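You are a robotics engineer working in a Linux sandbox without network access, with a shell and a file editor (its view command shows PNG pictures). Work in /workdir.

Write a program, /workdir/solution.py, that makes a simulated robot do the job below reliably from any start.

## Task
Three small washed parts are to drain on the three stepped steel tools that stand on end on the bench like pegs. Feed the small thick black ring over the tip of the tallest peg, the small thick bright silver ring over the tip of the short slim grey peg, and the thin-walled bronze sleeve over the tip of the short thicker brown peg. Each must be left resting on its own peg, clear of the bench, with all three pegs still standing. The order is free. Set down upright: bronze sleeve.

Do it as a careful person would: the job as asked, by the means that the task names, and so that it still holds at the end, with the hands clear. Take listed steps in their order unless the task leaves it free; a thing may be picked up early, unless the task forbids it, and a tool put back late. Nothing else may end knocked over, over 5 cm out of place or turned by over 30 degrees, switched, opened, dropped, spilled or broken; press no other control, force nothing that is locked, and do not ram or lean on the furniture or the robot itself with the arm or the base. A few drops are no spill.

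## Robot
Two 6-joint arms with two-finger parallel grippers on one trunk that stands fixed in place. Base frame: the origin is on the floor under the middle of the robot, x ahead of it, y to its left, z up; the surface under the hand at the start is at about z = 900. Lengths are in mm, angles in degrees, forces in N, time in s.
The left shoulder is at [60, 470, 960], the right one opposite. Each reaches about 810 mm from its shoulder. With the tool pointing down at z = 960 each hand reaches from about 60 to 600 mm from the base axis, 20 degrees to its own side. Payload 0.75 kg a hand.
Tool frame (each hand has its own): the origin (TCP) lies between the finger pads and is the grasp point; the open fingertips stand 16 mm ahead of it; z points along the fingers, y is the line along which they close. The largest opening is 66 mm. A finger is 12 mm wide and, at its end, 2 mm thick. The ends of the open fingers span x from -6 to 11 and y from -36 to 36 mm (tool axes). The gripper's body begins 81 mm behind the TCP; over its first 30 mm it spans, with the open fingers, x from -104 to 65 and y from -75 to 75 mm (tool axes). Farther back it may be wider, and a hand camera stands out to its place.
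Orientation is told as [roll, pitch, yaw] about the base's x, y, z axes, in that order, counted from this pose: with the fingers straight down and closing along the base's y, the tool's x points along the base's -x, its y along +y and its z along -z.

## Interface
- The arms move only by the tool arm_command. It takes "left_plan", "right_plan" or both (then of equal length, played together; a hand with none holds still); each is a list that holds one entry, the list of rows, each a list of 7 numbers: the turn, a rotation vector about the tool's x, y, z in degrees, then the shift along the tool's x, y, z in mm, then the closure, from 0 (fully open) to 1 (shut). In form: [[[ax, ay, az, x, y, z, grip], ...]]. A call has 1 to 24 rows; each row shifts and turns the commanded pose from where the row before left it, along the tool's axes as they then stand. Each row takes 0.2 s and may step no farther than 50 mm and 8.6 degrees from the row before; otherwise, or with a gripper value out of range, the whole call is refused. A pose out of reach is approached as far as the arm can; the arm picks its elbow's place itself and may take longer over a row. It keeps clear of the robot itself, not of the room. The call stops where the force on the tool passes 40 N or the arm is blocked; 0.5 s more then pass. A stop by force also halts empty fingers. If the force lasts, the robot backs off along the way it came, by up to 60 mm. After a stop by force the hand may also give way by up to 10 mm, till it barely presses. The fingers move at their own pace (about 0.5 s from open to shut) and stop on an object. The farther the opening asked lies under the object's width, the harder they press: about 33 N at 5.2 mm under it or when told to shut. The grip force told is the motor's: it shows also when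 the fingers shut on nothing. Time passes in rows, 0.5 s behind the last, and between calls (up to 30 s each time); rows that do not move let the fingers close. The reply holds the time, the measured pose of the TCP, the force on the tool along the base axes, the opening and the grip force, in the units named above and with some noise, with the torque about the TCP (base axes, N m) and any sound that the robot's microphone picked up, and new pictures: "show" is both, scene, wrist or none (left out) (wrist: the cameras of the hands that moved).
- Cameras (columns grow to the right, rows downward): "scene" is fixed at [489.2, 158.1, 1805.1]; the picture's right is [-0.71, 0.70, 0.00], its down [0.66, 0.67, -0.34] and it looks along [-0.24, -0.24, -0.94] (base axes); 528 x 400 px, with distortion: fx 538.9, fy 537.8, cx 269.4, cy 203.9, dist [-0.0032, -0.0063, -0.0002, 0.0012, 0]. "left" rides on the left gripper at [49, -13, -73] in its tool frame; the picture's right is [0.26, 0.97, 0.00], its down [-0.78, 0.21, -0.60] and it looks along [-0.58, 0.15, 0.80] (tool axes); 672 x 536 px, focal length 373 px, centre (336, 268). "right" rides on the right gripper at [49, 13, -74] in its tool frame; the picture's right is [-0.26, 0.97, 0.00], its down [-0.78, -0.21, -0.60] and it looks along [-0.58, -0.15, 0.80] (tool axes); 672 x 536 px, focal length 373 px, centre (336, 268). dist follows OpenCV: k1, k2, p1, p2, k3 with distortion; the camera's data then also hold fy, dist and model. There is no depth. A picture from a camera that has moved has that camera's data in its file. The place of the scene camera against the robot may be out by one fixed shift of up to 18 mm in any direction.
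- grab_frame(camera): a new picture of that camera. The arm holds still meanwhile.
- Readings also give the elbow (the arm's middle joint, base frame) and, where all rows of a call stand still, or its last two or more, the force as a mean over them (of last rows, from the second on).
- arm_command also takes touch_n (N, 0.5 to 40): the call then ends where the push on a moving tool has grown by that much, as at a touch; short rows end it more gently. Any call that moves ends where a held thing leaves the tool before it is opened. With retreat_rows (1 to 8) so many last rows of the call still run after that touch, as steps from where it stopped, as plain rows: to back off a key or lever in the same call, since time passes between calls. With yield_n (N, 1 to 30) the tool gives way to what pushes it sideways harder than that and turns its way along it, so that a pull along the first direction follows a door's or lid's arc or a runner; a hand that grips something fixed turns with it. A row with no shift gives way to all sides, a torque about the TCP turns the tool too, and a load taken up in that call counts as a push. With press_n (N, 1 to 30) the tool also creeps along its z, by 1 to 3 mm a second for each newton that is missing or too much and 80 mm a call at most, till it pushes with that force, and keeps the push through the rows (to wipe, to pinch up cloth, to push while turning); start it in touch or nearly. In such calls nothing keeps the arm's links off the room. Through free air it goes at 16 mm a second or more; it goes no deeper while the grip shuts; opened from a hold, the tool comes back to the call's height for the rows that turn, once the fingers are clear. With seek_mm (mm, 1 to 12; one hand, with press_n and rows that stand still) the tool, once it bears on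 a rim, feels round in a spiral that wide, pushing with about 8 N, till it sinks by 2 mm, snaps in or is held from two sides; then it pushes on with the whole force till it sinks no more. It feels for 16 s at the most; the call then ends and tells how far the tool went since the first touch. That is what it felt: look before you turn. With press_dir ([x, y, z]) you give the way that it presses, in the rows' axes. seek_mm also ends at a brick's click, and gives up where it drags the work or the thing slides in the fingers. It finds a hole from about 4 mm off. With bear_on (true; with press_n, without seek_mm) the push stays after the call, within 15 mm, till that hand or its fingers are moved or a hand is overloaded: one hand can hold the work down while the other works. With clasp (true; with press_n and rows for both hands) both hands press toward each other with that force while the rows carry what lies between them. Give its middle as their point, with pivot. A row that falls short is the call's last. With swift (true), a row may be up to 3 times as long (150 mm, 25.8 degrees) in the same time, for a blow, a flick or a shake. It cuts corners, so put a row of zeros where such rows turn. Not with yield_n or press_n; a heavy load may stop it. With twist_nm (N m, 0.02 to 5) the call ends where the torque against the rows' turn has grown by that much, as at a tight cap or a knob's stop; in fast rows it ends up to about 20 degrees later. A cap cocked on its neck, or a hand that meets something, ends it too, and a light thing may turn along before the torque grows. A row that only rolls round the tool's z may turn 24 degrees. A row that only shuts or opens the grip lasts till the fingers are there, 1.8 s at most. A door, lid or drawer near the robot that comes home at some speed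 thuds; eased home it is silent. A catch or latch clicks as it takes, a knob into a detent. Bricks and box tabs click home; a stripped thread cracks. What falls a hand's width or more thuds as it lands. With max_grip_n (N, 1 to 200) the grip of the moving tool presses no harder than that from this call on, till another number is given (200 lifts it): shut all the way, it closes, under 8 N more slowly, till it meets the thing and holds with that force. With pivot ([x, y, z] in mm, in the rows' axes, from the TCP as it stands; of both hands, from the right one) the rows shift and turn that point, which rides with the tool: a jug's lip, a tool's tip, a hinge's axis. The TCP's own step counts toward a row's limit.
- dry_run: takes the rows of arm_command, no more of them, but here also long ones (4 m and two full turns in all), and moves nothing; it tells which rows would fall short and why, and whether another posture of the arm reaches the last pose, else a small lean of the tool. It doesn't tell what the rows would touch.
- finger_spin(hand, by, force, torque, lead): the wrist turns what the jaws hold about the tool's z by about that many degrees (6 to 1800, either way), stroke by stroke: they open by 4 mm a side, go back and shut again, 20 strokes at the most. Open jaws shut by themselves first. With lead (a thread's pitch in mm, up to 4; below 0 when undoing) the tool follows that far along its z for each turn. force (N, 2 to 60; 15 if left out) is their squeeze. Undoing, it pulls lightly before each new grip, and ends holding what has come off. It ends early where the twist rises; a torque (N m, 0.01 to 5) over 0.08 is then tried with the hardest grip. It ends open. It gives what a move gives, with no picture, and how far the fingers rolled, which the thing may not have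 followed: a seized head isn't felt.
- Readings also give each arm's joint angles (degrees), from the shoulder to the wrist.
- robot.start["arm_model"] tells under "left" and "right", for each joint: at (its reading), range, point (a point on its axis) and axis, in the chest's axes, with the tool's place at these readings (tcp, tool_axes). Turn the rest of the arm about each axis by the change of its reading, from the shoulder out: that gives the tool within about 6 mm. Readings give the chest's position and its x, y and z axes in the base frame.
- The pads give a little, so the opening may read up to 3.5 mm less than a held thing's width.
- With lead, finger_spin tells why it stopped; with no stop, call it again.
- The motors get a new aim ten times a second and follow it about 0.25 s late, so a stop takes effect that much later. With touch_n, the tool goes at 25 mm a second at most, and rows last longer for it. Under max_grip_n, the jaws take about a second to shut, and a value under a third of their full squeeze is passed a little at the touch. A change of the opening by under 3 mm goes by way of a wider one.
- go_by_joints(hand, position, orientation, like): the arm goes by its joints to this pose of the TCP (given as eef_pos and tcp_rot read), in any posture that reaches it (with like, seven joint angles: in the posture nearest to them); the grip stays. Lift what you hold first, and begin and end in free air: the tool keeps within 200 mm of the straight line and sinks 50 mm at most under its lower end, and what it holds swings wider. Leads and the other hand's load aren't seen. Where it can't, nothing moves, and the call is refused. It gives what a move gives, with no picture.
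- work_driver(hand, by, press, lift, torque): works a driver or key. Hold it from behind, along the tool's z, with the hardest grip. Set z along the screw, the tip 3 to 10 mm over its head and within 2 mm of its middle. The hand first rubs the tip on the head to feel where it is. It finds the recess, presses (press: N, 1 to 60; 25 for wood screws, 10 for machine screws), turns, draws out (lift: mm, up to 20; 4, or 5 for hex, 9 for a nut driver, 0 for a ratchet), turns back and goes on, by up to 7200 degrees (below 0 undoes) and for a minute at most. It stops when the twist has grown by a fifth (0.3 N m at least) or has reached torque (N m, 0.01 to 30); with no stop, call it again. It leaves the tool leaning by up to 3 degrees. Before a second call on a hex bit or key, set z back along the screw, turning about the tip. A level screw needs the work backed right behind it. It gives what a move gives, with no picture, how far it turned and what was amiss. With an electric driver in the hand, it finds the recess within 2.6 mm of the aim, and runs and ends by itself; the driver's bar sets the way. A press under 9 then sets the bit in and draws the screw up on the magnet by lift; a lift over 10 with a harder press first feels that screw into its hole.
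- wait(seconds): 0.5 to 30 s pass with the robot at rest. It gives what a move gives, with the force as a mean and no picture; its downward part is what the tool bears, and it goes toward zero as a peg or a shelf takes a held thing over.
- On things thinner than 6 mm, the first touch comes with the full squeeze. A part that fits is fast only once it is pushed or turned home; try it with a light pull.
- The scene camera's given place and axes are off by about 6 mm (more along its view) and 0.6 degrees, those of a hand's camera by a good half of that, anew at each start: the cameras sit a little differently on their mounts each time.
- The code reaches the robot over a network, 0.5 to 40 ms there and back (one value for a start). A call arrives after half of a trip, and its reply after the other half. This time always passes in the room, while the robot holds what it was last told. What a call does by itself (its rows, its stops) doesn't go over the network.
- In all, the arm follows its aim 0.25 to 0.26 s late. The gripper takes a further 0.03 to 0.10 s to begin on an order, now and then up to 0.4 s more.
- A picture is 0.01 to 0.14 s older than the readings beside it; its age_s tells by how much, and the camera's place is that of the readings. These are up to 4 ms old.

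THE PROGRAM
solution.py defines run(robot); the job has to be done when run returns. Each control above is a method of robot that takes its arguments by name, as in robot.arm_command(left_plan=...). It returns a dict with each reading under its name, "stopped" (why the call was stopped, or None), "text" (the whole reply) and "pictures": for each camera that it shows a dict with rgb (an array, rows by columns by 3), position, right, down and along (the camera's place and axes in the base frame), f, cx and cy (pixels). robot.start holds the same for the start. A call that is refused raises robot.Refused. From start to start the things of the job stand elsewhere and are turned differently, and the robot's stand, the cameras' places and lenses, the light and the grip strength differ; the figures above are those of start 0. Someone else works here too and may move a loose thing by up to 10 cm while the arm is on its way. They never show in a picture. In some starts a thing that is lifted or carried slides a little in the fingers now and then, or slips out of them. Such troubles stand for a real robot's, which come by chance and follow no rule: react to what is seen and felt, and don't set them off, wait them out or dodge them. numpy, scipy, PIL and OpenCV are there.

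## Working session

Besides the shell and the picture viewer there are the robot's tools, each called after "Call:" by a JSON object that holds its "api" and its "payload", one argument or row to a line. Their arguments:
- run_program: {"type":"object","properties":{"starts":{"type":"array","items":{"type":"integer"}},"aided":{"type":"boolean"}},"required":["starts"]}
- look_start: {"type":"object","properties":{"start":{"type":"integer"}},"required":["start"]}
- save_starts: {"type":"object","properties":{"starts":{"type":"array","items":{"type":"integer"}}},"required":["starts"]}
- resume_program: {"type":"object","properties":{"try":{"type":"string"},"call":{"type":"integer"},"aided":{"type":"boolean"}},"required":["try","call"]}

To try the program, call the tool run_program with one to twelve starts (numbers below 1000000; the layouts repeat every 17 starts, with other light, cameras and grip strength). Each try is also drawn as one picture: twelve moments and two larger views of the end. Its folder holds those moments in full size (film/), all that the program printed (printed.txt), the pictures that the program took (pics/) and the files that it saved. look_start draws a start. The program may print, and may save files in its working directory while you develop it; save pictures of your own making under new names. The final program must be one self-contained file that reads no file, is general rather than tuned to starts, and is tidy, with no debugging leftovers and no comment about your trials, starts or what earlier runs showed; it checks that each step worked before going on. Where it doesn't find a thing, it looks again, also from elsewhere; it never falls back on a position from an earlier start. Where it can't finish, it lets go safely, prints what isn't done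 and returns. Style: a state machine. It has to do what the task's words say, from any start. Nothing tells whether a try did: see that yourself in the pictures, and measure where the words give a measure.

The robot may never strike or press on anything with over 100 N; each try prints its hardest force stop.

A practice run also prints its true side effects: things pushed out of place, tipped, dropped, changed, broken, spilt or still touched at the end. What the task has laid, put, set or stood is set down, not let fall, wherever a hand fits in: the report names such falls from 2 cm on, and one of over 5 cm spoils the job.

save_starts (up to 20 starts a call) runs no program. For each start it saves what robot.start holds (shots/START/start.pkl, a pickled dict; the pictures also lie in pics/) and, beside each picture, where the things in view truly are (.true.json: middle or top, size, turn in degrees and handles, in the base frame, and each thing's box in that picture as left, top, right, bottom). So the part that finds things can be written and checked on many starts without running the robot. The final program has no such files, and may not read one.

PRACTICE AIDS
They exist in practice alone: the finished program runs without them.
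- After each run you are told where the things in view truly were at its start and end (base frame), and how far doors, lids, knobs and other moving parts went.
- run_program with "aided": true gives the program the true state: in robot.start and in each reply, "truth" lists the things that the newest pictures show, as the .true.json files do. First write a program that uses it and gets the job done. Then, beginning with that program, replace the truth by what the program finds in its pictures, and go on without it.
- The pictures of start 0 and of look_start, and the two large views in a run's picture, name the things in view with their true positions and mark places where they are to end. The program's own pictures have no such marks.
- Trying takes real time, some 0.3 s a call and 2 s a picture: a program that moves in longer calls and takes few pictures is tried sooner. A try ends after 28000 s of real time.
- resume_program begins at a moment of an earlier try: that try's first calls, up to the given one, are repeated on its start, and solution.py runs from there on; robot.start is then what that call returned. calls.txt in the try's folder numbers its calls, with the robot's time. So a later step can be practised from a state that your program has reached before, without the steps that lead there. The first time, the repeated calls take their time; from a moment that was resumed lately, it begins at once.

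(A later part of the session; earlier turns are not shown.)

```bash
cd /workdir/dev && cat p3_arm.py p4_atlas.py p5_plan.py
```

```text
# ------------------------------------------------------------------ arms

UPPER_ARM, FOREARM, HAND, ELBOW_SET = 305.94, 300.0, 199.74, 11.31
SPAN = 66.0
JOINT_RANGE = np.array([[-120, -80, 26, -150, 10, -168], [120, 66, 160, 150, 122, 168]])
JOINT_EASE = np.array([10, 10, 30, 20, 15, 10])


@dataclass
class Pose:
    place: np.ndarray
    axes: np.ndarray  # the tool's x, y, z as columns

    def shifted(self, shift):
        return Pose(self.place + shift, self.axes)

    def at_height(self, z):
        return self.shifted((z - self.place[2]) * UP)

    def to_base(self, points):
        return points @ self.axes.T + self.place

    def carry(self, body):
        """A body given in the tool frame, in the base frame."""
        return body.moved(self.axes, self.place)

    def take(self, body):
        """A body given in the base frame, in the tool frame."""
        return body.moved(self.axes.T, -self.place @ self.axes)

    def way_to(self, goal, step, degrees=7.0):
        """Evenly spaced poses along the straight way to the goal."""
        rotvec = Rotation.from_matrix(goal.axes @ self.axes.T).as_rotvec()
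        shift = goal.place - self.place
        count = 1 + int(max(np.linalg.norm(shift) / step, np.degrees(np.linalg.norm(rotvec)) / degrees))
        return [Pose(self.place + s * shift, turn(s * rotvec) @ self.axes)
                for s in np.arange(1, count + 1) / count]


def leaning(azimuth, lean):
    """Tool axes with the fingers leaning toward the azimuth and the camera below them."""
    return rot_z(azimuth) @ rot_y(180 - lean)


class Blocked(Exception):
    """A move was stopped before its end."""


class Arm:
    def __init__(self, robot, name):
        self.robot, self.name, self.reading = robot, name, robot.start
        self.shoulder = np.add(robot.start["arm_model"][name]["point"][1], robot.start["chest position"])
        self.inward = -np.sign(self.shoulder[1])
        self.aim = self.pose
        self.closure = 0.0
        self.load = 0.0  # width of what the fingers hold

    @property
    def pose(self):
        tilt = Rotation.from_euler("xyz", self.reading[f"{self.name}_tcp_rot"], degrees=True)
        return Pose(np.array(self.reading[f"{self.name}_eef_pos"]), tilt.as_matrix() @ rot_y(180))

    @property
    def opening(self):
        return self.reading[f"{self.name}_width"]

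    @property
    def holding(self):
        return self.load > 0 and abs(self.opening + 1 - self.load) < 5

    def azimuth(self, point):
        x, y = (point - self.shoulder)[:2]
        return np.degrees(np.arctan2(y, x))

    def station(self, azimuth, reach, z, lean):
        """A pose in the arm's own plane; the azimuth counts toward the robot's middle."""
        azimuth *= self.inward
        return Pose(self.shoulder + reach * heading(azimuth), leaning(azimuth, lean)).at_height(z)

    def joints(self, pose):
        """Joint angles for a pose, elbow up; a pose too far off gives a straight elbow."""
        wrist = pose.place - HAND * pose.axes[:, 2]
        x, y, z = wrist - self.shoulder
        cosine = (x * x + y * y + z * z - UPPER_ARM ** 2 - FOREARM ** 2) / (2 * UPPER_ARM * FOREARM)
        bend = np.arccos(np.clip(cosine, -1, 1))
        lift = np.arctan2(np.hypot(x, y), z) - np.arctan2(np.sin(bend), UPPER_ARM / FOREARM + np.cos(bend))
        waist = self.azimuth(wrist)
        m = (rot_z(waist) @ rot_y(np.degrees(lift + bend))).T @ pose.axes
        rest = [np.arctan2(m[1, 2], m[0, 2]), np.arccos(min(m[2, 2], 1)), np.arctan2(m[2, 1], -m[2, 0])]
        return np.r_[waist, np.degrees([lift, bend]) + [-ELBOW_SET, ELBOW_SET], np.degrees(rest)]

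    def pose_of(self, q):
        upper, fore = rot_z(q[0]) @ rot_y(q[1] + ELBOW_SET), rot_z(q[0]) @ rot_y(q[1] + q[2])
        axes = fore @ rot_z(q[3]) @ rot_y(q[4]) @ rot_z(q[5])
        return Pose(self.shoulder + (UPPER_ARM * upper + FOREARM * fore + HAND * axes)[:, 2], axes)

    def strain(self, pose):
        """How near the pose comes to the arm's limits: 0 at ease, infinite beyond them."""
        q = self.joints(pose)
        room = np.minimum(q - JOINT_RANGE[0], JOINT_RANGE[1] - q)
        return np.inf if room.min() < 0 else float((np.maximum(1 - room / JOINT_EASE, 0) ** 2).sum())

    def leg(self, start, goal):
        """Poses a row's step apart: straight if the arm is at ease so, else by even joint turns."""
        straight = start.way_to(goal, 28.0)
        if max(map(self.strain, straight)) < 0.2 + max(self.strain(start), self.strain(goal)):
            return straight
        a, b = self.joints(start), self.joints(goal)
        for count in itertools.count(1 + int(np.abs(b - a).max() / 7)):
            poses = [self.pose_of(q) for q in np.linspace(a, b, count + 1)]
            if all(len(p.way_to(q, 30.0)) == 1 for p, q in zip(poses, poses[1:])):
                return poses[1:]

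    def follow(self, poses, **options):
        """Command the poses, one to a row."""
        for first in range(0, len(poses), 24):
            way, rows = [self.aim] + poses[first:first + 24], []
            for last, pose in zip(way, way[1:]):
                rotvec = Rotation.from_matrix(last.axes.T @ pose.axes).as_rotvec(degrees=True)
                shift = (pose.place - last.place) @ last.axes
                rows.append([*rotvec.tolist(), *shift.tolist(), self.closure])
            self.reading = self.robot.arm_command(**{f"{self.name}_plan": [rows]}, **options)
            self.aim = way[-1]
            if self.reading["stopped"] or "out of reach" in self.reading["text"]:
                self.aim = self.pose
                raise Blocked(self.reading["stopped"] or "out of reach")
            if self.load and not self.holding:
                raise Blocked("the fingers have lost their load")

    def move(self, goal):
        self.follow(self.aim.way_to(goal, 12.0))

    def rest(self, rows=1, **options):
        self.follow([self.aim] * rows, **options)

    def grip(self, width):
        """Squeeze a thing of this width with full force; tell whether it is held."""
        self.closure = 1 - (width - 15) / SPAN
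        self.rest(4)
        self.load = width
        return self.holding

    def let_go(self):
        self.closure = self.load = 0.0
        self.rest(4)



class Descent:
    """Watches an arm sink by steps. The joints' play has to be taken up before it moves at all."""

    def __init__(self, arm):
        self.arm, self.heights = arm, []

    def stalled(self, expected=False):
        self.heights.append(np.array([self.arm.aim.place[2], self.arm.pose.place[2]]))
        if len(self.heights) < 4:
            return False
        told, sunk = self.heights[0] - self.heights[-1]
        told_lately, sunk_lately = self.heights[-4] - self.heights[-1]
        return told - sunk > 32 or ((expected or sunk > 5) and sunk_lately < 0.2 * told_lately)

# ------------------------------------------------------------------ map

class Atlas:
    """One Kalman filter for where the things stand and for how each arm's readings err.

    An arm's error is a fixed turn in its tool's axes, a fixed turn in its own plane and a
    fixed shift, and a further turn and shift that change as the posture does.
    """
    ERROR = np.repeat([np.radians(3.0), np.radians(1.5), 5.0, np.radians(0.8), 3.0], 3)

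    def __init__(self):
        self.slots = {"left": np.arange(15), "right": np.arange(15, 30)}
        self.slots.update({name: np.arange(2) + 30 + 2 * i for i, name in enumerate(SHAPES)})
        self.cov = np.diag(np.r_[self.ERROR, self.ERROR, np.ones(2 * len(SHAPES))] ** 2)
        self.mean = np.zeros(len(self.cov))
        self.posture = {}   # how each thing rested when it was last seen
        self.known = set()  # the things that are still taken to be there
        self.last_view = {}

    def body(self, name):
        body = self.posture[name]
        return body.shifted(np.r_[self.mean[self.slots[name]] - body.top[:2], 0])

    def note(self, name, body):
        """Note where a thing left the hand, as the first place to look for it."""
        slots = self.slots[name]
        self.posture[name] = settled(body)
        self.mean[slots] = body.top[:2]
        self.cov[slots] = self.cov[:, slots] = 0
        self.cov[slots, slots] = 5.0 ** 2

    def _turn_axes(self, arm, pose):
        return np.hstack([pose.axes, rot_z(arm.azimuth(pose.place)), np.eye(3, 9, 3)])

    def true_pose(self, arm, pose, sign=1):
        """Where the tool is when it reads so; with sign -1, what it reads when it is there."""
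        error = sign * self.mean[self.slots[arm.name]]
        return Pose(pose.place + error[6:9] + error[12:],
                    turn(self._turn_axes(arm, pose) @ error) @ pose.axes)

    def turn_to(self, view):
        """Make this the current view: let the changing errors fade and place its camera."""
        last = self.last_view.get(view.arm.name, view)
        if last is not view:
            moved = (5 + np.linalg.norm(view.read.place - last.read.place)
                     + 150 * np.linalg.norm(view.read.axes - last.read.axes))
            kept = np.exp(-(moved / 300) ** 1.5)
            slots = self.slots[view.arm.name][9:]
            self.mean[slots] *= kept
            self.cov[slots] *= kept
            self.cov[:, slots] *= kept
            self.cov[slots, slots] += (1 - kept ** 2) * self.ERROR[9:] ** 2
        self.last_view[view.arm.name] = view
        view.stand_at(self.true_pose(view.arm, view.read))

    def _jacobian(self, view, name, top):
        jacobian = np.zeros((5, len(self.mean)))
        by_turn = np.vstack([np.cross(top - view.pose.place, np.eye(3)).T, np.cross(UP, np.eye(3)).T[:2]])
        jacobian[:, self.slots[view.arm.name]] = by_turn @ self._turn_axes(view.arm, view.read)
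        jacobian[:3, self.slots[view.arm.name]] -= np.eye(3, 15, 6) + np.eye(3, 15, 12)
        jacobian[:2, self.slots[name]] = np.eye(2)
        return jacobian

    def doubt(self, view, name):
        """Standard error (mm) of where the current view expects a thing."""
        jacobian = self._jacobian(view, name, self.body(name).top)[:3]
        return float(np.sqrt(np.linalg.eigvalsh(jacobian @ self.cov @ jacobian.T)[-1]))

    def absorb(self, view, name, fit, anew=False):
        """Take in a sighting unless it is implausible; anew: the thing may stand anywhere."""
        mean, cov, slots, top = self.mean.copy(), self.cov.copy(), self.slots[name], fit.body.top
        if anew:
            mean[slots] = top[:2]
            cov[slots] = cov[:, slots] = 0
            cov[slots, slots] = 300.0 ** 2
        sight = top - view.eye
        noise = fit.spread[:5, :5] + np.diag([0.1, 0.1, 0.1, np.radians(0.3), np.radians(0.3)]) ** 2
        noise[:3, :3] += 0.004 ** 2 * np.outer(sight, sight) + 0.0015 ** 2 * (sight @ sight) * np.eye(3)
        jacobian = self._jacobian(view, name, top)
        posture = settled(fit.body)
        if not posture.upright:
            noise[3:, 3:] += np.eye(2)
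        surprise = np.r_[top - np.r_[mean[slots], posture.top[2]], (fit.body.axis - posture.axis)[:2]]
        weight = np.linalg.inv(jacobian @ cov @ jacobian.T + noise)
        DBG('absorb', name, anew, round(fit.score, 2), round(fit.shown, 2), surprise * [1, 1, 1, 57, 57], round(surprise @ weight @ surprise, 1))
        if surprise @ weight @ surprise > 25:
            return False
        gain = cov @ jacobian.T @ weight
        self.mean, cov = mean + gain @ surprise, cov - gain @ jacobian @ cov
        self.cov = (cov + cov.T) / 2
        self.posture[name] = posture
        self.known.add(name)
        self.turn_to(view)
        return True



# ------------------------------------------------------------------ planning

# The open hand as boxes in the tool frame: least and greatest (x, |y|, z).
HAND_BOXES = np.array([
    [(-1, 33, 6), (11, 38, 16)], [(-9, 33, -6), (14, 43, 6)], [(-16, 33, -22), (19, 50, -6)],
    [(-24, 35, -40), (25, 58, -22)], [(-31, 38, -78), (31, 64, -40)],    # fingers
    [(-28, 0, -105), (33, 77, -78)],                                     # rail
    [(33, 0, -104), (66, 28, -78)], [(-124, 0, -165), (-25, 26, -100)],  # cameras
    [(-42, 0, -240), (35, 40, -105)]], float)                            # wrist
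# Where the point to be gripped lies in the tool frame as the hand closes in on it.
CLOSING_IN = np.array([(15, 0, 135), (18, 0, 70), (12, 0, 32), (4, 0, 3)])
HOVER = 28.0
LEANS = np.arange(0.0, 56.0, 4.0)
BEST_LEAN = 28.0
RIGHTING_LEANS = (50.0, 55.0, -35.0, -40.0)  # grips that can stand up a thing that lies


def grip_point(body):
    """The middle of the widest step; on a part somewhat higher, to keep the fingers off its seat."""
    _, low, high = max(body.shape.cylinders, key=lambda cylinder: cylinder[0])
    return body.at((low + high) / 2 + (5.5 if body.shape.bore else 0))


def seat_height(peg):
    return peg.shape.steps[-2][1]


def cloud(bodies):
    """Points on the bodies, each taken as wide below as it is anywhere above."""
    a = np.linspace(0, 2 * np.pi, 14, endpoint=False)
    points = [np.zeros((1, 3))]
    for body in bodies:
        steps = body.shape.steps
        circle = np.column_stack([np.cos(a), np.sin(a)]) @ across(body.axis)
        for z in np.r_[np.arange(4, body.shape.height - 4, 11), [top for _, top in steps[-3:]]]:
            points.append(body.at(z) + circle * max(radius for radius, top in steps if top >= z))
    return np.vstack(points)


def clearance(pose, points, held=None):
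    """Least distance from the hand, and what it holds, to the points."""
    local = (points - pose.place) @ pose.axes
    folded = np.column_stack([local[:, 0], np.abs(local[:, 1]), local[:, 2]])[:, None]
    outside = np.maximum(np.maximum(HAND_BOXES[:, 0] - folded, folded - HAND_BOXES[:, 1]), 0)
    least = np.sqrt((outside ** 2).sum(2).min())
    if held:
        along = (local - held.middle) @ held.axis
        out = np.linalg.norm(local - held.middle - np.outer(along, held.axis), axis=1)
        beyond = np.maximum([np.abs(along) - held.shape.height / 2, out - held.shape.radius], 0)
        least = min(least, np.hypot(*beyond).min())
    return least


def closing_in(body, axes):
    """The poses on the way to gripping a thing."""
    return [Pose(grip_point(body) - axes @ point, axes) for point in CLOSING_IN]


def holding_upright(held, axes, foot):
    """The pose nearest to these axes that holds a thing upright with its foot at this place."""
    axes = swing(axes @ held.axis, UP) @ axes
    return Pose(foot - axes @ held.foot, axes)


def putting(held, axes, seat, depth):
    """The poses for lowering a held thing by a depth onto a seat, and for leaving it there."""
    hover, down = (holding_upright(held, axes, seat + z * UP) for z in (depth + HOVER, 0))
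    return [hover, down, closing_in(down.carry(held), down.axes)[1]]


def awkwardness(arm, poses, points):
    """A cost that grows as the poses near the arm's limits or the points."""
    strain = max(arm.strain(pose) for pose in poses)
    if strain == np.inf:
        return strain
    room = min(clearance(pose, points) for pose in poses)
    return 4 * strain + (np.inf if room < 4 else (max(22 - room, 0) / 6) ** 2)


def best_side(arm, place, lean, poses_for, points):
    """Cost and tool axes of the best side from which to work at a place with this lean."""
    best = (np.inf, None)
    for aside in sorted(np.arange(-150, 151, 10), key=abs):
        cost = (aside / 70) ** 2
        if cost >= best[0]:
            break
        axes = leaning(arm.azimuth(place) + aside, lean)
        best = min(best, (cost + awkwardness(arm, poses_for(axes), points), axes), key=by_cost)
    return best


def best_putting(arm, held, seat, depth, points):
    lean = np.degrees(np.arctan2(-held.axis[0], -held.axis[2]))
    return best_side(arm, seat, lean, lambda axes: putting(held, axes, seat, depth), points)


def grips(arm, body, points):
    """Ways to grip a thing: cost, tool axes, and the thing with its top where that is to be."""
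    if body.upright:
        for lean in LEANS:
            cost, axes = best_side(arm, body.foot, lean, lambda a: closing_in(body, a), points)
            yield cost + ((lean - BEST_LEAN) / 12) ** 2, axes, body
        return
    for lying in [body, body.flipped()] if body.shape.bore else [body]:
        for lean in RIGHTING_LEANS:
            x, y, _ = -np.sign(lean) * lying.axis
            axes = leaning(np.degrees(np.arctan2(y, x)), lean)
            yield awkwardness(arm, closing_in(lying, axes), points), axes, lying


def raised(arm, pose, z):
    """The pose lifted to a height and, where need be, drawn in or leaned out to stay in reach."""
    azimuth = arm.azimuth(pose.place)
    for inward, lean in sorted(itertools.product(range(0, 161, 20), range(-40, 41, 5)),
                               key=lambda change: change[0] + 4 * abs(change[1])):
        axes = rot_z(azimuth) @ rot_y(-lean) @ rot_z(-azimuth) @ pose.axes
        lifted = Pose(pose.place - inward * heading(azimuth), axes).at_height(max(z, pose.place[2]))
        if arm.strain(lifted) < np.inf:
            return lifted
    return pose


def route(arm, start, goal, bodies, held, floor):
    """A way to the goal that keeps clear of the bodies and carries a load low and away from pegs."""
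    points = cloud(bodies)
    pegs = [body.foot for body in bodies if not body.shape.bore]
    climbs = [goal]
    if held:
        xs = [start.place[0]] + [body.foot[0] for body in bodies]
        around = [goal.shifted(r * heading(a)) for r in (90, 140) for a in range(0, 360, 30)]
        climbs += [start] + [pose for pose in around if min(xs) - 20 < pose.place[0] < max(xs) + 20]

    def hazard(pose):
        near = sum(np.exp(-(level_distance(pose.place, peg) / 70) ** 2) for peg in pegs)
        return (pose.place[2] - BENCH - 40) / 100 * (1 + 4 * near if held else 0.1)

    best = (np.inf, None)
    for z, climb in itertools.product(floor + np.arange(0, 211, 30), climbs):
        high = max(z, goal.place[2] + 10)
        low_start, low_end = raised(arm, start, z), raised(arm, climb.at_height(z), z)
        if not held:
            low_end = raised(arm, goal, z)
        high_start, high_end = raised(arm, climb, high), raised(arm, goal, high)
        if max(arm.strain(low_end), arm.strain(high_start)) == np.inf:
            continue
        across_bench = (arm.leg(low_start, low_end) + arm.leg(low_end, high_start)
                        + arm.leg(high_start, high_end))
        way = start.way_to(low_start, 25.0) + across_bench + high_end.way_to(goal, 25.0)
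        cost = sum(map(hazard, way))
        if cost < best[0]:
            room = min(min(clearance(pose, points, held), pose.place[2] - floor + 34)
                       for pose in [low_start] + across_bench)
            best = min(best, (cost + max(32 - room, 0) ** 2, way), key=by_cost)
    if best[1] is None:
        raise Blocked("no way leads there")
    return best[1]
```

```bash
cd /workdir/dev && cat p6_job.py
```

```text
# ------------------------------------------------------------------ the job

SAG = 5.0 * UP
# Azimuth, reach, height and lean of an arm's resting place and of its lookouts.
PARK = (-5, 200, 1230, 15)
LOOKOUTS = [[(30, 210, 1230, 10), (58, 270, 1230, 14), (50, 410, 1200, 20)],
            [(5, 190, 1230, 5), (60, 170, 1230, 5), (68, 400, 1200, 18), (25, 390, 1200, 18)],
            [(0, 330, 1200, 14), (42, 320, 1180, 8), (58, 500, 1160, 28), (38, 520, 1160, 32)]]
MOST_PICKS, MOST_FEEDS, MOST_SEARCHES, MOST_STOPS = 10, 6, 5, 15


@dataclass
class Plan:
    arm: Arm
    name: str
    body: Body        # the thing as it rests, its top at the end that is to be up
    axes: np.ndarray  # of the tool at the grip
    to_peg: bool      # otherwise the thing is to be stood on the bench


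class Job:
    """The state machine: each state is a method that returns the next one."""

    def __init__(self, robot):
        self.arms = [Arm(robot, "right"), Arm(robot, "left")]
        self.atlas = Atlas()
        self.plan = None
        self.held = None     # the thing in the fingers, in the tool frame
        self.on_peg = set()
        self.homes = {}      # where each thing first stood
        self.refuted = {name: [] for name in SHAPES}  # where a closer look did not find it
        self.surveyed = False
        self.floor = BENCH + 70
        self.picks = dict.fromkeys(SHAPES, 0)
        self.searches = dict.fromkeys(SHAPES, 0)
        self.feeds = self.stops = 0

    # ---- what is known

    @property
    def tool(self):
        return self.atlas.true_pose(self.arm, self.arm.pose)

    @property
    def peg(self):
        return self.atlas.body(PEG_OF[self.plan.name])

    @property
    def slid(self):
        """How far the held thing has moved from its place in the fingers."""
        return np.linalg.norm((grip_point(self.held) - CLOSING_IN[-1])[[0, 2]])

    @property
    def missing(self):
        in_hand = {self.plan.name} if self.held else set()
        return [name for name in SHAPES if name not in self.atlas.known | self.on_peg | in_hand]

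    @property
    def sought(self):
        return [name for name in self.missing if self.searches[name] < MOST_SEARCHES]

    def seated(self, part):
        peg = self.atlas.body(PEG_OF[part])
        return Body(SHAPES[part], peg.at(seat_height(peg)))

    def body(self, name):
        return self.seated(name) if name in self.on_peg else self.atlas.body(name)

    def stands(self, name):
        return name in self.atlas.known and self.atlas.body(name).upright

    def bodies(self, *without):
        return [self.body(name) for name in sorted(self.atlas.known | self.on_peg) if name not in without]

    def obstacles(self, *without):
        """The things, and the pegs that are lost from sight but may still be there."""
        lost = [name for name in self.missing if name in self.atlas.posture and name not in PEG_OF]
        return self.bodies(*without) + [self.atlas.body(name) for name in lost]

    def blockers(self, view, name):
        held = [(view.pose.carry(self.held), 1.5)] if self.held and name != self.plan.name else []
        return [(body, 2.5) for body in self.bodies(name)] + held

    # ---- seeing

    def look(self, *names):
        """Take a picture; return it and which of the named things, or of all, it confirms."""
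        self.arm.rest(show="wrist")
        view = HandView(self.arm)
        self.atlas.turn_to(view)
        seen = {self.plan.name} if self.held and self.track_held(view) else set()
        for part, peg in PEG_OF.items():
            if not names and self.track_seated(view, part):
                seen |= {part, peg}
        nearest = sorted(self.atlas.known & set(names or SHAPES),
                         key=lambda name: np.linalg.norm(self.atlas.body(name).middle - view.eye))
        return view, seen | {name for name in nearest if self.track(view, name, name in names)}

    def track(self, view, name, wanted):
        """Confirm a thing where it is expected; forget it if it should show there and doesn't."""
        body, blockers = self.atlas.body(name), self.blockers(view, name)
        shown, distance = view.share_shown(body, blockers), np.linalg.norm(body.middle - view.eye)
        if shown < (0.05 if wanted else 0.5) or distance > SIGHT:
            return False
        tilt = 1.5 if body.upright else 5.0
        fit = fit_body(view, body, blockers, 5.0, tilt)
        if fit.score > 0.6 and self.atlas.absorb(view, name, fit):
            return True
        fit = locate(view, body, min(8 + 3 * self.atlas.doubt(view, name), 35), blockers, 2 * tilt)
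        if fit.score > 0.5 and self.atlas.absorb(view, name, fit):
            return True
        if fit.score > 0.62 and fit.shown > 0.5 and self.atlas.absorb(view, name, fit, anew=True):
            return True
        DBG('MISS', name, round(shown, 2), round(distance), round(fit.score, 2))
        if shown > 0.7 and distance < 450 and name not in map(PEG_OF.get, self.on_peg):
            self.atlas.known.discard(name)
        return False

    def track_seated(self, view, part):
        """Tell whether a part that is neither in the hand nor on the bench sits on its peg."""
        if not self.stands(PEG_OF[part]):
            self.on_peg.discard(part)
            return False
        if part not in self.on_peg and part not in self.missing:
            return False
        body, blockers = self.seated(part), self.blockers(view, part)
        shown, distance = view.share_shown(body, blockers), np.linalg.norm(body.middle - view.eye)
        if shown < 0.4 or distance > 400:
            return False
        doubt = self.atlas.doubt(view, PEG_OF[part])
        fit = locate(view, body, min(6 + 3 * doubt, 25), blockers)
        DBG('seated', part, round(shown, 2), round(distance), round(fit.score, 2), fit.body.middle - body.middle, round(doubt, 1))
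        if fit.score > 0.6 and np.linalg.norm(fit.body.middle - body.middle) < 6 + 3 * doubt:
            self.on_peg.add(part)
            return True
        if shown > 0.55 and distance < 330:
            self.on_peg.discard(part)
        return False

    def track_held(self, view):
        guess, blockers = view.pose.carry(self.held), self.blockers(view, self.plan.name)
        fit = fit_body(view, guess, blockers, 4.0, 4.0, 8.0)
        for degrees in sorted(range(-90, 91, 10), key=abs):
            if fit.score > 0.68 - abs(degrees) / 600:
                break
            rotation = turn(np.radians(degrees) * view.pose.axes[:, 1])
            slid = guess.moved(rotation, view.pose.place - rotation @ view.pose.place - 8 * UP)
            other = locate(view, slid, 24.0, blockers, 8.0)
            if other.score > fit.score + 0.04:
                fit = other
        DBG('held', round(fit.score, 2), round(fit.shown, 2), view.pose.take(fit.body).foot, view.pose.take(fit.body).axis * 57.3)
        if fit.score < 0.57:
            return False
        self.held = view.pose.take(fit.body)
        return True

    def merit(self, view, name, fit):
        """How far a fit can be trusted to be this thing."""
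        merit = fit.score - 0.15 * (1 - fit.shown) - (0.06 if name in SHADE else 0)
        merit -= 0.1 * sum(level_distance(fit.body.middle, place) < 25 for place in self.refuted[name])
        if name in SHADE and set(SHADE) <= set(self.missing):
            merit -= 0.3 * (SHADE[name] * view.brightness(fit.body) < 0.08)
        if name == "bronze sleeve":
            merit -= 0.15 * (view.warmth(fit.body) < 0.14)
        return merit

    def sightings(self, view, fallen=False):
        """What in this view may be a missing thing: merit, name, view, and body in the tool frame."""
        found = []
        for name in self.sought:
            models = postures(SHAPES[name], fallen or name in self.atlas.posture)
            found += [(self.merit(view, name, fit), name, view, view.pose.take(fit.body))
                      for fit in sweep(view, models, self.blockers(view, name)) if fit.shown > 0.6]
        return found

    def adopt(self, sightings, least):
        """Enter the best of the sightings into the map."""
        for merit, name, view, local in sorted(sightings, key=by_cost, reverse=True):
            if merit > least and name in self.missing:
                self.atlas.turn_to(view)
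                fit = fit_body(view, view.pose.carry(local), self.blockers(view, name))
                alone = all(level_distance(fit.body.middle, b.middle) > 26 for b in self.bodies())
                DBG('adopt', name, round(merit, 2), fit.body.middle, fit.body.axis, alone)
                if alone and fit.score > least:
                    self.atlas.absorb(view, name, fit, anew=True)

    # ---- moving

    def travel(self, goal):
        command = self.atlas.true_pose(self.arm, goal, -1).shifted(SAG)
        self.go(command if self.arm.strain(command) < np.inf else goal)

    def go(self, command):
        unseen = any(peg not in self.atlas.posture for peg in PEG_OF.values())
        floor = max(self.floor, BENCH + (220 if unseen else 0 if self.held else 100))
        self.arm.follow(route(self.arm, self.arm.aim, command, self.obstacles(), self.held, floor))

    def park(self):
        goal = self.arm.station(*PARK)
        if np.linalg.norm(self.arm.aim.place - goal.place) > 20:
            self.go(goal)

    def use(self, arm):
        """Work with this arm, the other one resting out of its way."""
        if arm is not self.arm:
            self.park()
            self.arm = arm

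    def overlook(self, place):
        """Bring a hand camera to where it looks down on a place."""
        if not self.held and level_distance(place, self.arm.shoulder) > 640:
            self.use(min(self.arms, key=lambda arm: level_distance(place, arm.shoulder)))
        distance = level_distance(place, self.arm.shoulder)
        reach = np.clip(distance - 120, 170, 480)
        lean = np.clip((distance - 400) / 12, 0, 24)
        self.go(self.arm.station(self.arm.azimuth(place) * self.arm.inward, reach, 1150, lean))

    def steer(self, goal):
        """Move the command by as much as the tool now lacks of the goal."""
        tool, aim = self.tool, self.arm.aim
        self.arm.move(Pose(aim.place + goal.place - tool.place, goal.axes @ tool.axes.T @ aim.axes))

    def sink(self, down, aside):
        """Lower the held thing by a step; the wrist, which has the least play, shifts it aside."""
        aim = self.arm.aim
        body = self.tool.carry(self.held)
        tilt = np.cross(body.axis, settled(body).axis)
        righting = unit(tilt + 1e-9) * np.clip(0.3 * np.linalg.norm(tilt) - 0.008, 0, 0.008)
        swinging = np.cross(UP, aside) / (HAND * aim.axes[2, 2])
        self.arm.move(Pose(aim.place + aside - down * UP, turn(swinging + righting) @ aim.axes))

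    def offset(self):
        """Height of the held part's rim over the peg's tip, and the level shift that centres it."""
        part, peg = self.tool.carry(self.held), self.peg
        gap = part.foot[2] - peg.top[2] - part.shape.bore * np.hypot(*part.axis[:2])
        aside = (peg.top - part.at(np.clip(-gap, 0, part.shape.height) / 2)) * [1, 1, 0]
        DBG('offset', round(gap, 1), aside[:2], part.axis[:2] * 57.3)
        return gap, aside

    def threaded(self):
        if not self.plan.to_peg:
            return False
        gap, aside = self.offset()
        return gap < -5 and np.linalg.norm(aside) < 6

    # ---- choosing

    def best_feeding(self, arm, part, held):
        """Cost and tool axes for putting a part, held so, on its peg."""
        if not self.stands(PEG_OF.get(part)):
            return np.inf, None
        peg = self.atlas.body(PEG_OF[part])
        return best_putting(arm, held, peg.at(seat_height(peg)), peg.shape.height - seat_height(peg),
                            cloud(self.obstacles(part, PEG_OF[part])))

    def best_standing(self, arm, name, held, origin):
        """Cost, tool axes and spot for standing a held thing where the bench is known to be bare."""
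        others, best = self.obstacles(name), (np.inf, None, None)
        wish = self.homes.get(name, origin.middle)
        for spot in [np.r_[origin.middle[:2], BENCH], *self.homes.values()]:
            room = min([level_distance(spot, other.middle) for other in others] + [90])
            if room > 50 or level_distance(spot, origin.middle) < 1:
                cost, axes = best_putting(arm, held, spot, 0, cloud(others))
                cost += ((90 - room) / 15) ** 2 + level_distance(spot, wish) / (100 if name in PEG_OF else 10)
                best = min(best, (cost, axes, spot), key=by_cost)
        return best

    def plans(self, name):
        """Costs and plans for bringing a thing a step nearer to where it is to end."""
        body, points = self.atlas.body(name), cloud(self.obstacles(name))
        for arm in self.arms:
            for cost, axes, gripped in grips(arm, body, points):
                if cost == np.inf:
                    continue
                cost += self.picks[name]
                held = closing_in(gripped, axes)[-1].take(gripped)
                feeding = self.best_feeding(arm, name, held)[0] if body.upright else np.inf
                if feeding < np.inf:
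                    yield cost + feeding, Plan(arm, name, gripped, axes, True)
                    continue
                standing, _, spot = self.best_standing(arm, name, held, body)
                if standing < np.inf and not (body.upright and level_distance(spot, body.foot) < 30):
                    yield cost + standing + (20 if body.upright else -5), Plan(arm, name, gripped, axes, False)

    # ---- states

    def begin(self):
        for self.arm in self.arms:
            self.park()
        return self.search

    def survey(self):
        """Look at every thing where it was last."""
        unseen, found = set(self.atlas.posture) - ({self.plan.name} if self.held else set()), []
        while unseen:
            name = min(sorted(unseen), key=lambda n: level_distance(self.body(n).middle, self.tool.place))
            self.overlook(self.body(name).middle)
            view, seen = self.look()
            missing = set(self.missing)
            found += self.sightings(view)
            self.adopt(found, 0.6)
            unseen -= seen | {name} | (missing - set(self.missing))
        return self.search

    def search(self):
        """Look over the bench from more and more places until nothing is missing."""
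        self.surveyed, found = True, []
        for lookouts, least in zip(LOOKOUTS, (0.6, 0.56, 0.52)):
            arms = [self.arm] + [arm for arm in self.arms if arm is not self.arm and not self.held]
            for arm, lookout in itertools.product(arms, lookouts):
                if self.sought:
                    self.use(arm)
                    self.go(arm.station(*lookout))
                    found += self.sightings(self.look()[0], fallen=lookouts is LOOKOUTS[-1])
                    self.adopt(found, 0.66)
            self.adopt(found, least)
            for name in self.missing:
                self.searches[name] += 1
        return self.carry if self.held else self.choose

    def choose(self):
        """Choose the thing, the arm and the grip that leave the most room."""
        options = []
        for name in sorted(self.atlas.known):
            if self.stands(name):
                self.homes.setdefault(name, self.atlas.body(name).foot)
            if self.picks[name] < MOST_PICKS and (self.stands(PEG_OF.get(name)) or not self.stands(name)):
                options += self.plans(name)
        if not options:
            return self.withdraw if self.surveyed else self.survey
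        self.plan = min(options, key=by_cost)[1]
        DBG('PLAN', self.plan.name, self.plan.arm.name, round(min(options, key=by_cost)[0], 1), round(angle_between(self.plan.axes[:, 2], -UP)), self.plan.to_peg)
        self.picks[self.plan.name] += 1
        self.use(self.plan.arm)
        return self.approach

    def approach(self):
        """Close in on the thing by stages, looking at each whether all is still in place."""
        name = self.plan.name
        before = {other: self.atlas.body(other) for other in self.atlas.known}
        for stage, move in enumerate([self.travel, self.steer, self.steer]):
            move(closing_in(self.plan.body, self.plan.axes)[stage])
            if name not in self.look()[1]:
                self.atlas.known.discard(name)
                self.refuted[name].append(self.plan.body.middle)
            if set(before) - self.atlas.known:
                return self.survey
            body = self.atlas.body(name)
            body = body if body.axis @ self.plan.body.axis > 0 else body.flipped()
            if (angle_between(body.axis, self.plan.body.axis) > 12
                    or any(level_distance(self.atlas.body(n).middle, b.middle) > 15 for n, b in before.items())):
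                return self.choose
            self.plan.axes = swing(self.plan.body.axis, body.axis) @ self.plan.axes
            self.plan.body = body
        return self.grasp

    def grasp(self):
        goal = closing_in(self.plan.body, self.plan.axes)[-1]
        self.surveyed, self.feeds = False, 0
        self.steer(goal.shifted(12 * UP))
        for _ in range(8):
            lack = goal.place - self.tool.place
            DBG('lack', lack)
            if np.abs(lack).max() < 1.6:
                break
            self.arm.move(self.arm.aim.shifted(np.clip(0.7 * lack, -5, 5)))
        self.atlas.known.discard(self.plan.name)
        if np.linalg.norm(goal.place - self.tool.place) > 6 or not self.arm.grip(2 * self.plan.body.shape.radius):
            return self.recover
        DBG('grip', self.arm.opening, self.arm.reading[self.arm.name + '_grip_force'], goal.place - self.tool.place)
        self.held = self.tool.take(self.plan.body)
        self.held.foot[1] -= grip_point(self.held)[1]
        return self.lift

    def lift(self):
        """Lift the thing off the bench, away from its neighbours, and see how it sits in the fingers."""
        points = cloud(self.obstacles())
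        shifts = [45 * UP] + [45 * UP + 25 * heading(azimuth) for azimuth in range(0, 360, 45)]
        shift = max(shifts, key=lambda s: min(clearance(self.tool.shifted(s), points, self.held), 30)
                    - 50 * (self.arm.strain(self.arm.aim.shifted(s)) == np.inf))
        self.arm.move(self.arm.aim.shifted(shift))
        if self.plan.name in self.look(self.plan.name)[1] and self.slid < 8:
            return self.carry
        self.plan.to_peg = False
        return self.lower

    def carry(self):
        """Bring the part over its peg, or give that up and stand the thing on the bench."""
        self.feeds += 1
        axes = self.best_feeding(self.arm, self.plan.name, self.held)[1]
        if not self.plan.to_peg or axes is None or self.feeds > MOST_FEEDS:
            return self.set_down
        self.travel(holding_upright(self.held, axes, self.peg.top + HOVER * UP))
        return self.align

    def align(self):
        """Hold the part upright and centred, well over the peg's tip."""
        peg = PEG_OF[self.plan.name]
        for _ in range(4):
            seen = self.look(peg)[1]
            if self.plan.name not in seen or self.slid > 14:
                return self.set_down
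            if peg not in seen:
                return self.survey
            gap, aside = self.offset()
            if gap > 15 and np.linalg.norm(aside) < 4 and angle_between(self.tool.carry(self.held).axis, UP) < 1.5:
                return self.feed
            self.steer(holding_upright(self.held, self.tool.axes, self.peg.top + HOVER * UP))
        return self.feed

    def feed(self):
        """Sink steadily, so that no joint reverses: over the tip if well centred, and on to the seat."""
        peg, depth = PEG_OF[self.plan.name], self.peg.shape.height - seat_height(self.peg)
        checks, descent = [17, 6, -5, -16, -27, -38], Descent(self.arm)
        while not descent.stalled():
            gap, aside = self.offset()
            if checks and gap < checks[0]:
                checks = [level for level in checks if level < gap]
                seen = self.look(peg)[1]
                gap, aside = self.offset()
                limit = 1.1 + 0.2 * self.feeds + max(gap - 7, 0) / 2 + max(2.5 - gap, 0) / 2
                if gap > -2 and (len(seen) < 2 or np.linalg.norm(aside) > limit):
                    return self.back_off
            if gap + depth < 2:
                break
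            self.sink(np.clip(gap - 4 if gap > 6 else gap + depth - 1, 2.0, 4.0), 0.5 * aside)
        return self.release if self.threaded() else self.back_off

    def back_off(self):
        self.feeds += 1
        self.arm.move(self.arm.aim.shifted((HOVER + 8 - self.offset()[0]) * UP))
        return self.align if self.feeds <= MOST_FEEDS else self.set_down

    def set_down(self):
        """Hold the thing upright over a bare spot of the bench, or else as and where it was picked up."""
        self.plan.to_peg = False
        _, axes, spot = self.best_standing(self.arm, self.plan.name, self.held, self.plan.body)
        if axes is None:
            self.travel(closing_in(self.plan.body, self.plan.axes)[-1].shifted(40 * UP))
            return self.lower
        self.travel(holding_upright(self.held, axes, spot + 40 * UP))
        for _ in range(2):
            if self.plan.name in self.look()[1]:
                self.steer(holding_upright(self.held, axes, spot + HOVER * UP))
        return self.lower

    def lower(self):
        """Sink until the bench takes the held thing over."""
        descent = Descent(self.arm)
        for _ in range(40):
            body = self.tool.carry(self.held)
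            height = body.middle[2] - settled(body).middle[2]
            DBG('down', round(height, 1), body.axis[:2] * 57.3)
            if descent.stalled(expected=height < 5) or height < -8:
                break
            self.sink(np.clip(height / 3, 2.0, 4.0), np.zeros(3))
        return self.release

    def release(self):
        """Let go, draw back, and see that the thing has stayed."""
        name, body = self.plan.name, self.tool.carry(self.held)
        self.atlas.note(name, body)
        (self.on_peg if self.plan.to_peg else self.atlas.known).add(name)
        self.held = None
        self.arm.let_go()
        self.arm.move(self.arm.aim.shifted(12 * UP))
        self.steer(closing_in(body, self.tool.axes)[1])
        return self.choose if name in self.look()[1] else self.survey

    def recover(self):
        """Carry on after a stopped move, a missed grip or a slip."""
        self.stops += 1
        if self.stops > MOST_STOPS:
            return self.report
        if self.held and self.arm.holding:
            self.floor += 40
            return self.release if self.threaded() else self.carry
        if self.held:
            self.atlas.note(self.plan.name, self.tool.carry(self.held))
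        self.held = None
        self.arm.let_go()
        return self.survey

    def withdraw(self):
        self.park()
        return self.report

    def report(self):
        for part, peg in PEG_OF.items():
            if part not in self.on_peg:
                print(f"Not done: the {part} is not on the {peg}.")
            if not self.stands(peg):
                print(f"Not done: the {peg} is not seen standing.")


def run(robot):
    job = Job(robot)
    state = job.begin
    while state:
        DBG('STATE', state.__name__)
        try:
            state = state()
        except (Blocked, robot.Refused) as trouble:
            print(f"Interrupted in '{state.__name__}': {trouble}")
            state = job.recover
```

```bash
cd /workdir/dev && cat dbg.py build.sh rep.sh ed.py; cat t9.py
```

```text
import pickle, time as _time
_F=open('dbg.txt','w');_LOG=[];_T0=_time.time();_CAP=1100;_T={}
def DBG(*a):
    with np.printoptions(precision=1,suppress=True,linewidth=200): print(len(_LOG),*a,file=_F,flush=True)
class _Spy:
    def __init__(s,r): s._r=r
    def __getattr__(s,n): return getattr(s._r,n)
    def arm_command(s,**k):
        if _time.time()-_T0>_CAP: raise SystemExit('dev time cap')
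        o=s._r.arm_command(**k);_LOG.append((k,o))
        if o['stopped'] or 'heard' in o['text'] or 'out of reach' in o['text']: DBG('REPLY',o['stopped'],[l for l in o['text'].split('\n') if 'heard' in l or 'reach' in l])
        if o.get('truth') and o.get('pictures'):
            T={t['name']:t for t in o['truth']};_T.update(T)
            for a,b in (('dark spacer','stepped mandrel'),('steel spacer','puller collet'),('bronze bush','bush driver')):
                if a in T and b in _T and T[a]['centre'][2]>935 and o[list(o['pictures'])[0]+'_width']<55:
                    d=np.subtract(_T[b]['centre'],T[a]['centre'])[:2]
                    if abs(d).max()<20 and np.linalg.norm(np.subtract(o[list(o['pictures'])[0]+'_eef_pos'],T[a]['centre']))<45: DBG('   TRUE',a,'gap',T[a]['foot_top_z'][0]-_T[b]['foot_top_z'][1],d,'tilt',T[a]['tilt'],_T[b]['tilt'])
        return o
_run=run
def run(robot):
    t=_time.time()
    try: _run(_Spy(robot))
    finally:
        pickle.dump((robot.start,_LOG),open('log.pkl','wb'));print('real',round(_time.time()-t),'cpu',round(_time.process_time()))
#!/bin/bash
# build.sh dev|final
cd /workdir/dev
if [ "$1" = final ]; then cat p[0-9]_*.py | grep -v '^ *DBG(' > ../solution.py; else cat p[0-9]_*.py dbg.py > ../solution.py; fi
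python3 -m py_compile ../solution.py && wc -l ../solution.py
#!/bin/bash
# rep.sh NNN : short story of each try
for d in /workdir/runs/$1_start${2:-*}; do echo "== $(basename $d)"; python3 - $d <<'P'
import sys,re,numpy as np
out=[];off=[];tilt=0;held=1
for l in open(sys.argv[1]+'/dbg.txt'):
    w=l.split();n=[float(x) for x in re.findall(r'-?\d+\.?\d*',l)]
    if w[1]=='PLAN': out.append('\n  '+' '.join(w[:1]+w[2:]));off=[];tilt=0;held=1
    elif w[1]=='STATE' and w[2] in('survey','recover','set_down','back_off','lower'): out.append(f'{w[2]}@{w[0]}')
    elif w[1]=='STATE' and w[2]=='release' and off:
        o=np.array(off);e=o[(o[:,0]<2.5)&(o[:,0]>-4)]
        out.append(f'[entry {e[:,1].max() if len(e) else -1:.1f} on {o[o[:,0]<2.5,1].max(initial=0):.1f} end {o[-1,0]:.1f} pegtilt {tilt:.0f} held {held}]')
    elif w[1]=='offset': off.append((n[1],np.hypot(n[2],n[3])))
    elif w[1]=='held': held=min(held,n[1])
    elif w[1]=='TRUE': tilt=max(tilt,n[-1])
    elif w[1]=='MISS': out.append(f'MISS({" ".join(w[2:3]+w[4:])})@{w[0]}')
    elif w[1]=='adopt' and out: out.append(f'adopt({w[2]} {n[1]} {n[2]:.0f},{n[3]:.0f} {"L" if abs(n[7])<.7 else ""})@{w[0]}')
    elif w[1]=='REPLY': out.append('REPLY('+' '.join(w[2:])[:90]+')')
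print(' '.join(out)[:2500])
P
done
def sub(f,a,b):
    s=open('/workdir/dev/'+f).read(); assert s.count(a)==1,(f,a,s.count(a)); open('/workdir/dev/'+f,'w').write(s.replace(a,b))
from util import *
s=sys.argv[1];idx=[int(a) for a in sys.argv[2:]]
st,L=pickle.load(open(f'/workdir/runs/{s}/log.pkl','rb'))
ims=[list(L[i-1][1]['pictures'].values())[0]['rgb'] for i in idx]
mont([(255*(np.asarray(i)/255.)**.7).astype('uint8') for i in ims],'v.png',3,0.7,[str(i) for i in idx])
```

```bash
cd /workdir/runs/009_start6 && awk '$1>=50 && $1<=112' dbg.txt | cut -c1-150
```

```text
51 absorb black ring False 0.86 0.96 [ 0.5  3.2  0.8  0.1 -0.2] 2.8
51 absorb silver ring False 0.8 0.84 [ 0.6 -0.2 -0.5  0.  -0.3] 0.8
51 absorb grey peg False 0.66 0.72 [-0.1  1.7  0.2 -0.  -0.3] 0.4
51 absorb brown peg False 0.6 0.64 [ 0.9 -1.2 -1.1 -0.1  0.2] 0.9
53 absorb black ring False 0.87 1.0 [ 0.1  1.1 -0.5  0.  -0.1] 1.4
53 absorb silver ring False 0.87 0.77 [ 0.3 -0.2 -0.6 -0.1 -0.4] 1.4
53 absorb grey peg False 0.65 0.64 [-0.1  1.   0.4  0.2 -0.2] 0.4
53 absorb brown peg False 0.62 0.7 [ 0.9 -1.  -0.7 -0.2  0.3] 0.7
53 STATE grasp
54 lack [ 1.5 -3.2 -7.9]
55 lack [ 0.2 -1.6 -2.8]
56 lack [ 0.   0.4 -0.8]
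57 grip 44.0 33.3 [-0.2  1.5 -0.7]
57 STATE lift
59 held 0.83 0.69 [19.2  0.1 17.6] [-40.6  -0.2 -40.4]
59 STATE carry
60 STATE align
61    TRUE dark spacer gap 29.0 [ -7. -12.] tilt 2 0
61 held 0.7 0.68 [20.9  0.2 16.2] [-40.5   0.  -40.5]
61 absorb tall peg False 0.86 0.17 [-5.5 -4.3  5.2  0.5  0.4] 4.4
61 offset 28.4 [ -7.4 -12.6] [-0.1 -0.5]
63    TRUE dark spacer gap 27.0 [1. 0.] tilt 2 0
63 held 0.68 0.67 [20.8  0.  16.4] [-40.5   0.2 -40.5]
63 absorb tall peg False 0.74 0.19 [-1.   0.4  0.5  0.1  0.3] 0.6
63 offset 26.0 [ 0.1 -0.3] [ 0.2 -0.4]
63 STATE feed
63 offset 26.0 [ 0.1 -0.3] [ 0.2 -0.4]
64 offset 23.7 [-0.4  0.3] [ 0.2 -0.4]
65 offset 14.1 [-1.1  1.3] [ 0.5 -0.7]
66    TRUE dark spacer gap 14.0 [0. 1.] tilt 1 0
66 held 0.72 0.68 [20.7  0.2 16.9] [-41.2   0.3 -39.9]
66 absorb tall peg False 0.66 0.16 [ 0.1  0.1 -0.1  0.2  0.1] 0.1
66 offset 12.4 [-1.3  1.3] [ 1.2 -1.3]
67 offset 2.8 [-1.5  1.6] [ 1.6 -1.8]
68    TRUE dark spacer gap 4.0 [0. 2.] tilt 2 0
68 held 0.73 0.68 [20.7  0.2 16.9] [-41.2   0.4 -39.8]
68 absorb tall peg False 0.69 0.1 [-0.1  0.1  0.5  0.2  0.4] 0.2
68 offset 2.4 [-1.4  1.6] [ 1.7 -1.9]
68 STATE back_off
68 offset 2.4 [-1.4  1.6] [ 1.7 -1.9]
69 STATE align
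70    TRUE dark spacer gap 48.0 [ 2. -1.] tilt 1 0
70 held 0.65 0.68 [20.9  0.3 16.6] [-41.4  -0.  -39.7]
70 absorb tall peg False 0.94 0.07 [ 0.  -0.9  0.6  0.   0. ] 0.7
70 offset 46.1 [ 1.1 -1.8] [ 0.9 -1.5]
72    TRUE dark spacer gap 4.0 [-1.  6.] tilt 1 0
72 held 0.71 0.68 [21.1  0.2 16.9] [-41.3   0.3 -39.7]
72 absorb tall peg False 0.68 0.09 [-0.1  0.9 -0.   0.2  0.6] 0.7
72 offset 1.2 [-2.2  5.5] [ 2.  -1.7]
74    TRUE dark spacer gap 28.0 [0. 1.] tilt 2 0
74 held 0.68 0.68 [20.9  0.2 16.7] [-41.3   0.2 -39.7]
74 absorb tall peg False 0.76 0.18 [-0.6  0.2  1.1  0.   0.1] 0.4
74 offset 27.4 [-0.8  1. ] [ 0. -0.]
74 STATE feed
74 offset 27.4 [-0.8  1. ] [ 0. -0.]
75 offset 25.6 [-0.1  0.3] [ 0.1 -0.1]
76 offset 22.1 [ 0.  -0.2] [ 0.2 -0.2]
77 offset 16.9 [-0.5  0.4] [ 0.1 -0.2]
78    TRUE dark spacer gap 18.0 [1. 0.] tilt 2 0
78 held 0.63 0.68 [20.8  0.1 16.5] [-41.2   0.5 -39.8]
78 absorb tall peg False 0.77 0.17 [-0.4  0.5  0.3  0.2  0.1] 0.4
78 offset 17.1 [-0.6  0.7] [0.2 0.1]
79 offset 13.4 [0.  0.4] [0.2 0.1]
80 offset 9.2 [ 0.7 -0.5] [0.2 0. ]
81 offset 7.6 [ 0.7 -1. ] [ 0.3 -0.1]
82 offset 2.4 [-0.   0.1] [0.  0.1]
83    TRUE dark spacer gap 4.0 [1. 0.] tilt 3 0
83 held 0.69 0.68 [20.8  0.1 17. ] [-41.3   0.3 -39.7]
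83 absorb tall peg False 0.62 0.1 [-0.3  0.1  0.3  0.1  0.3] 0.2
83 offset 2.4 [-0.5 -0. ] [-0.1 -0.1]
84 offset -1.9 [-0.4 -0.4] [-0.1 -0.1]
85 offset -4.4 [ 0.4 -0.1] [0.1 0.1]
86 offset -6.1 [0.1 0.1] [0.  0.2]
87    TRUE dark spacer gap -5.0 [2. 0.] tilt 3 0
87 held 0.71 0.68 [20.8 -0.1 17. ] [-41.3   0.4 -39.8]
87 absorb tall peg False 0.81 0.13 [ 0.5 -0.  -0.1  0.   0.3] 0.5
87 offset -6.1 [0.5 0.2] [0.1 0.2]
88 offset -14.4 [0.5 0.2] [ 0.1 -0. ]
89 offset -17.3 [ 0.7 -0.2] [0.1 0.1]
90    TRUE dark spacer gap -16.0 [ 2. -1.] tilt 2 0
90 held 0.72 0.68 [20.9 -0.2 16.8] [-41.3   0.4 -39.8]
90 absorb tall peg False 0.75 0.19 [-0.6  0.6 -0.  -0.3  0.6] 0.6
90 offset -17.1 [ 0.7 -0.2] [ 0.1 -0. ]
91 offset -20.9 [ 0.7 -0.2] [ 0.  -0.1]
92 offset -25.2 [ 0.1 -0.1] [-0.2  0.1]
93 offset -28.5 [ 0.3 -0.1] [-0.3  0.2]
94    TRUE dark spacer gap -28.0 [ 2. -1.] tilt 3 0
94 held 0.79 0.44 [20.3 -0.  15.5] [-39.2  -0.2 -41.8]
94 absorb tall peg False 0.73 0.31 [-0.2  0.7 -0.5 -0.4  0.4] 1.5
94 offset -27.4 [ 1.3 -0.6] [-2.6  1.7]
95 offset -28.8 [ 0.6 -0.6] [-2.8  1.8]
96 offset -31.2 [ 0.3 -1.5] [-2.9  1.5]
97 offset -32.3 [ 0.3 -1.8] [-2.9  1.5]
98 offset -33.0 [ 1.1 -0.9] [-2.6  1.9]
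99 offset -33.9 [ 0.8 -0.1] [-2.8  2.1]
100 offset -39.7 [ 1.1 -0.3] [-2.6  2.1]
101    TRUE dark spacer gap -40.0 [2. 0.] tilt 3 0
101 held 0.79 0.44 [20.1  0.1 15.7] [-39.1  -0.2 -41.9]
101 absorb tall peg False 0.66 0.42 [ 0.2  0.5 -0.3  0.   0.3] 0.9
101 offset -39.8 [1.2 0.2] [-2.8  2. ]
102 offset -40.1 [ 1.5 -0.2] [-2.7  1.9]
103 offset -39.6 [1.1 0.1] [-2.8  2. ]
104 offset -39.6 [1.1 0.3] [-2.9  2.1]
104 STATE release
108 seated black ring 0.64 146 0.83 [ 1.6 -3.  -0.2] 1.4
108 seated bronze sleeve 0.83 287 0.88 [-3.1 -2.2  0.6] 3.8
108 STATE choose
108 PLAN silver ring right 3.6 24 True
109 STATE approach
111 absorb silver ring False 0.89 1.0 [ 2.1  1.8 -0.9 -0.4  0. ] 0.6
```

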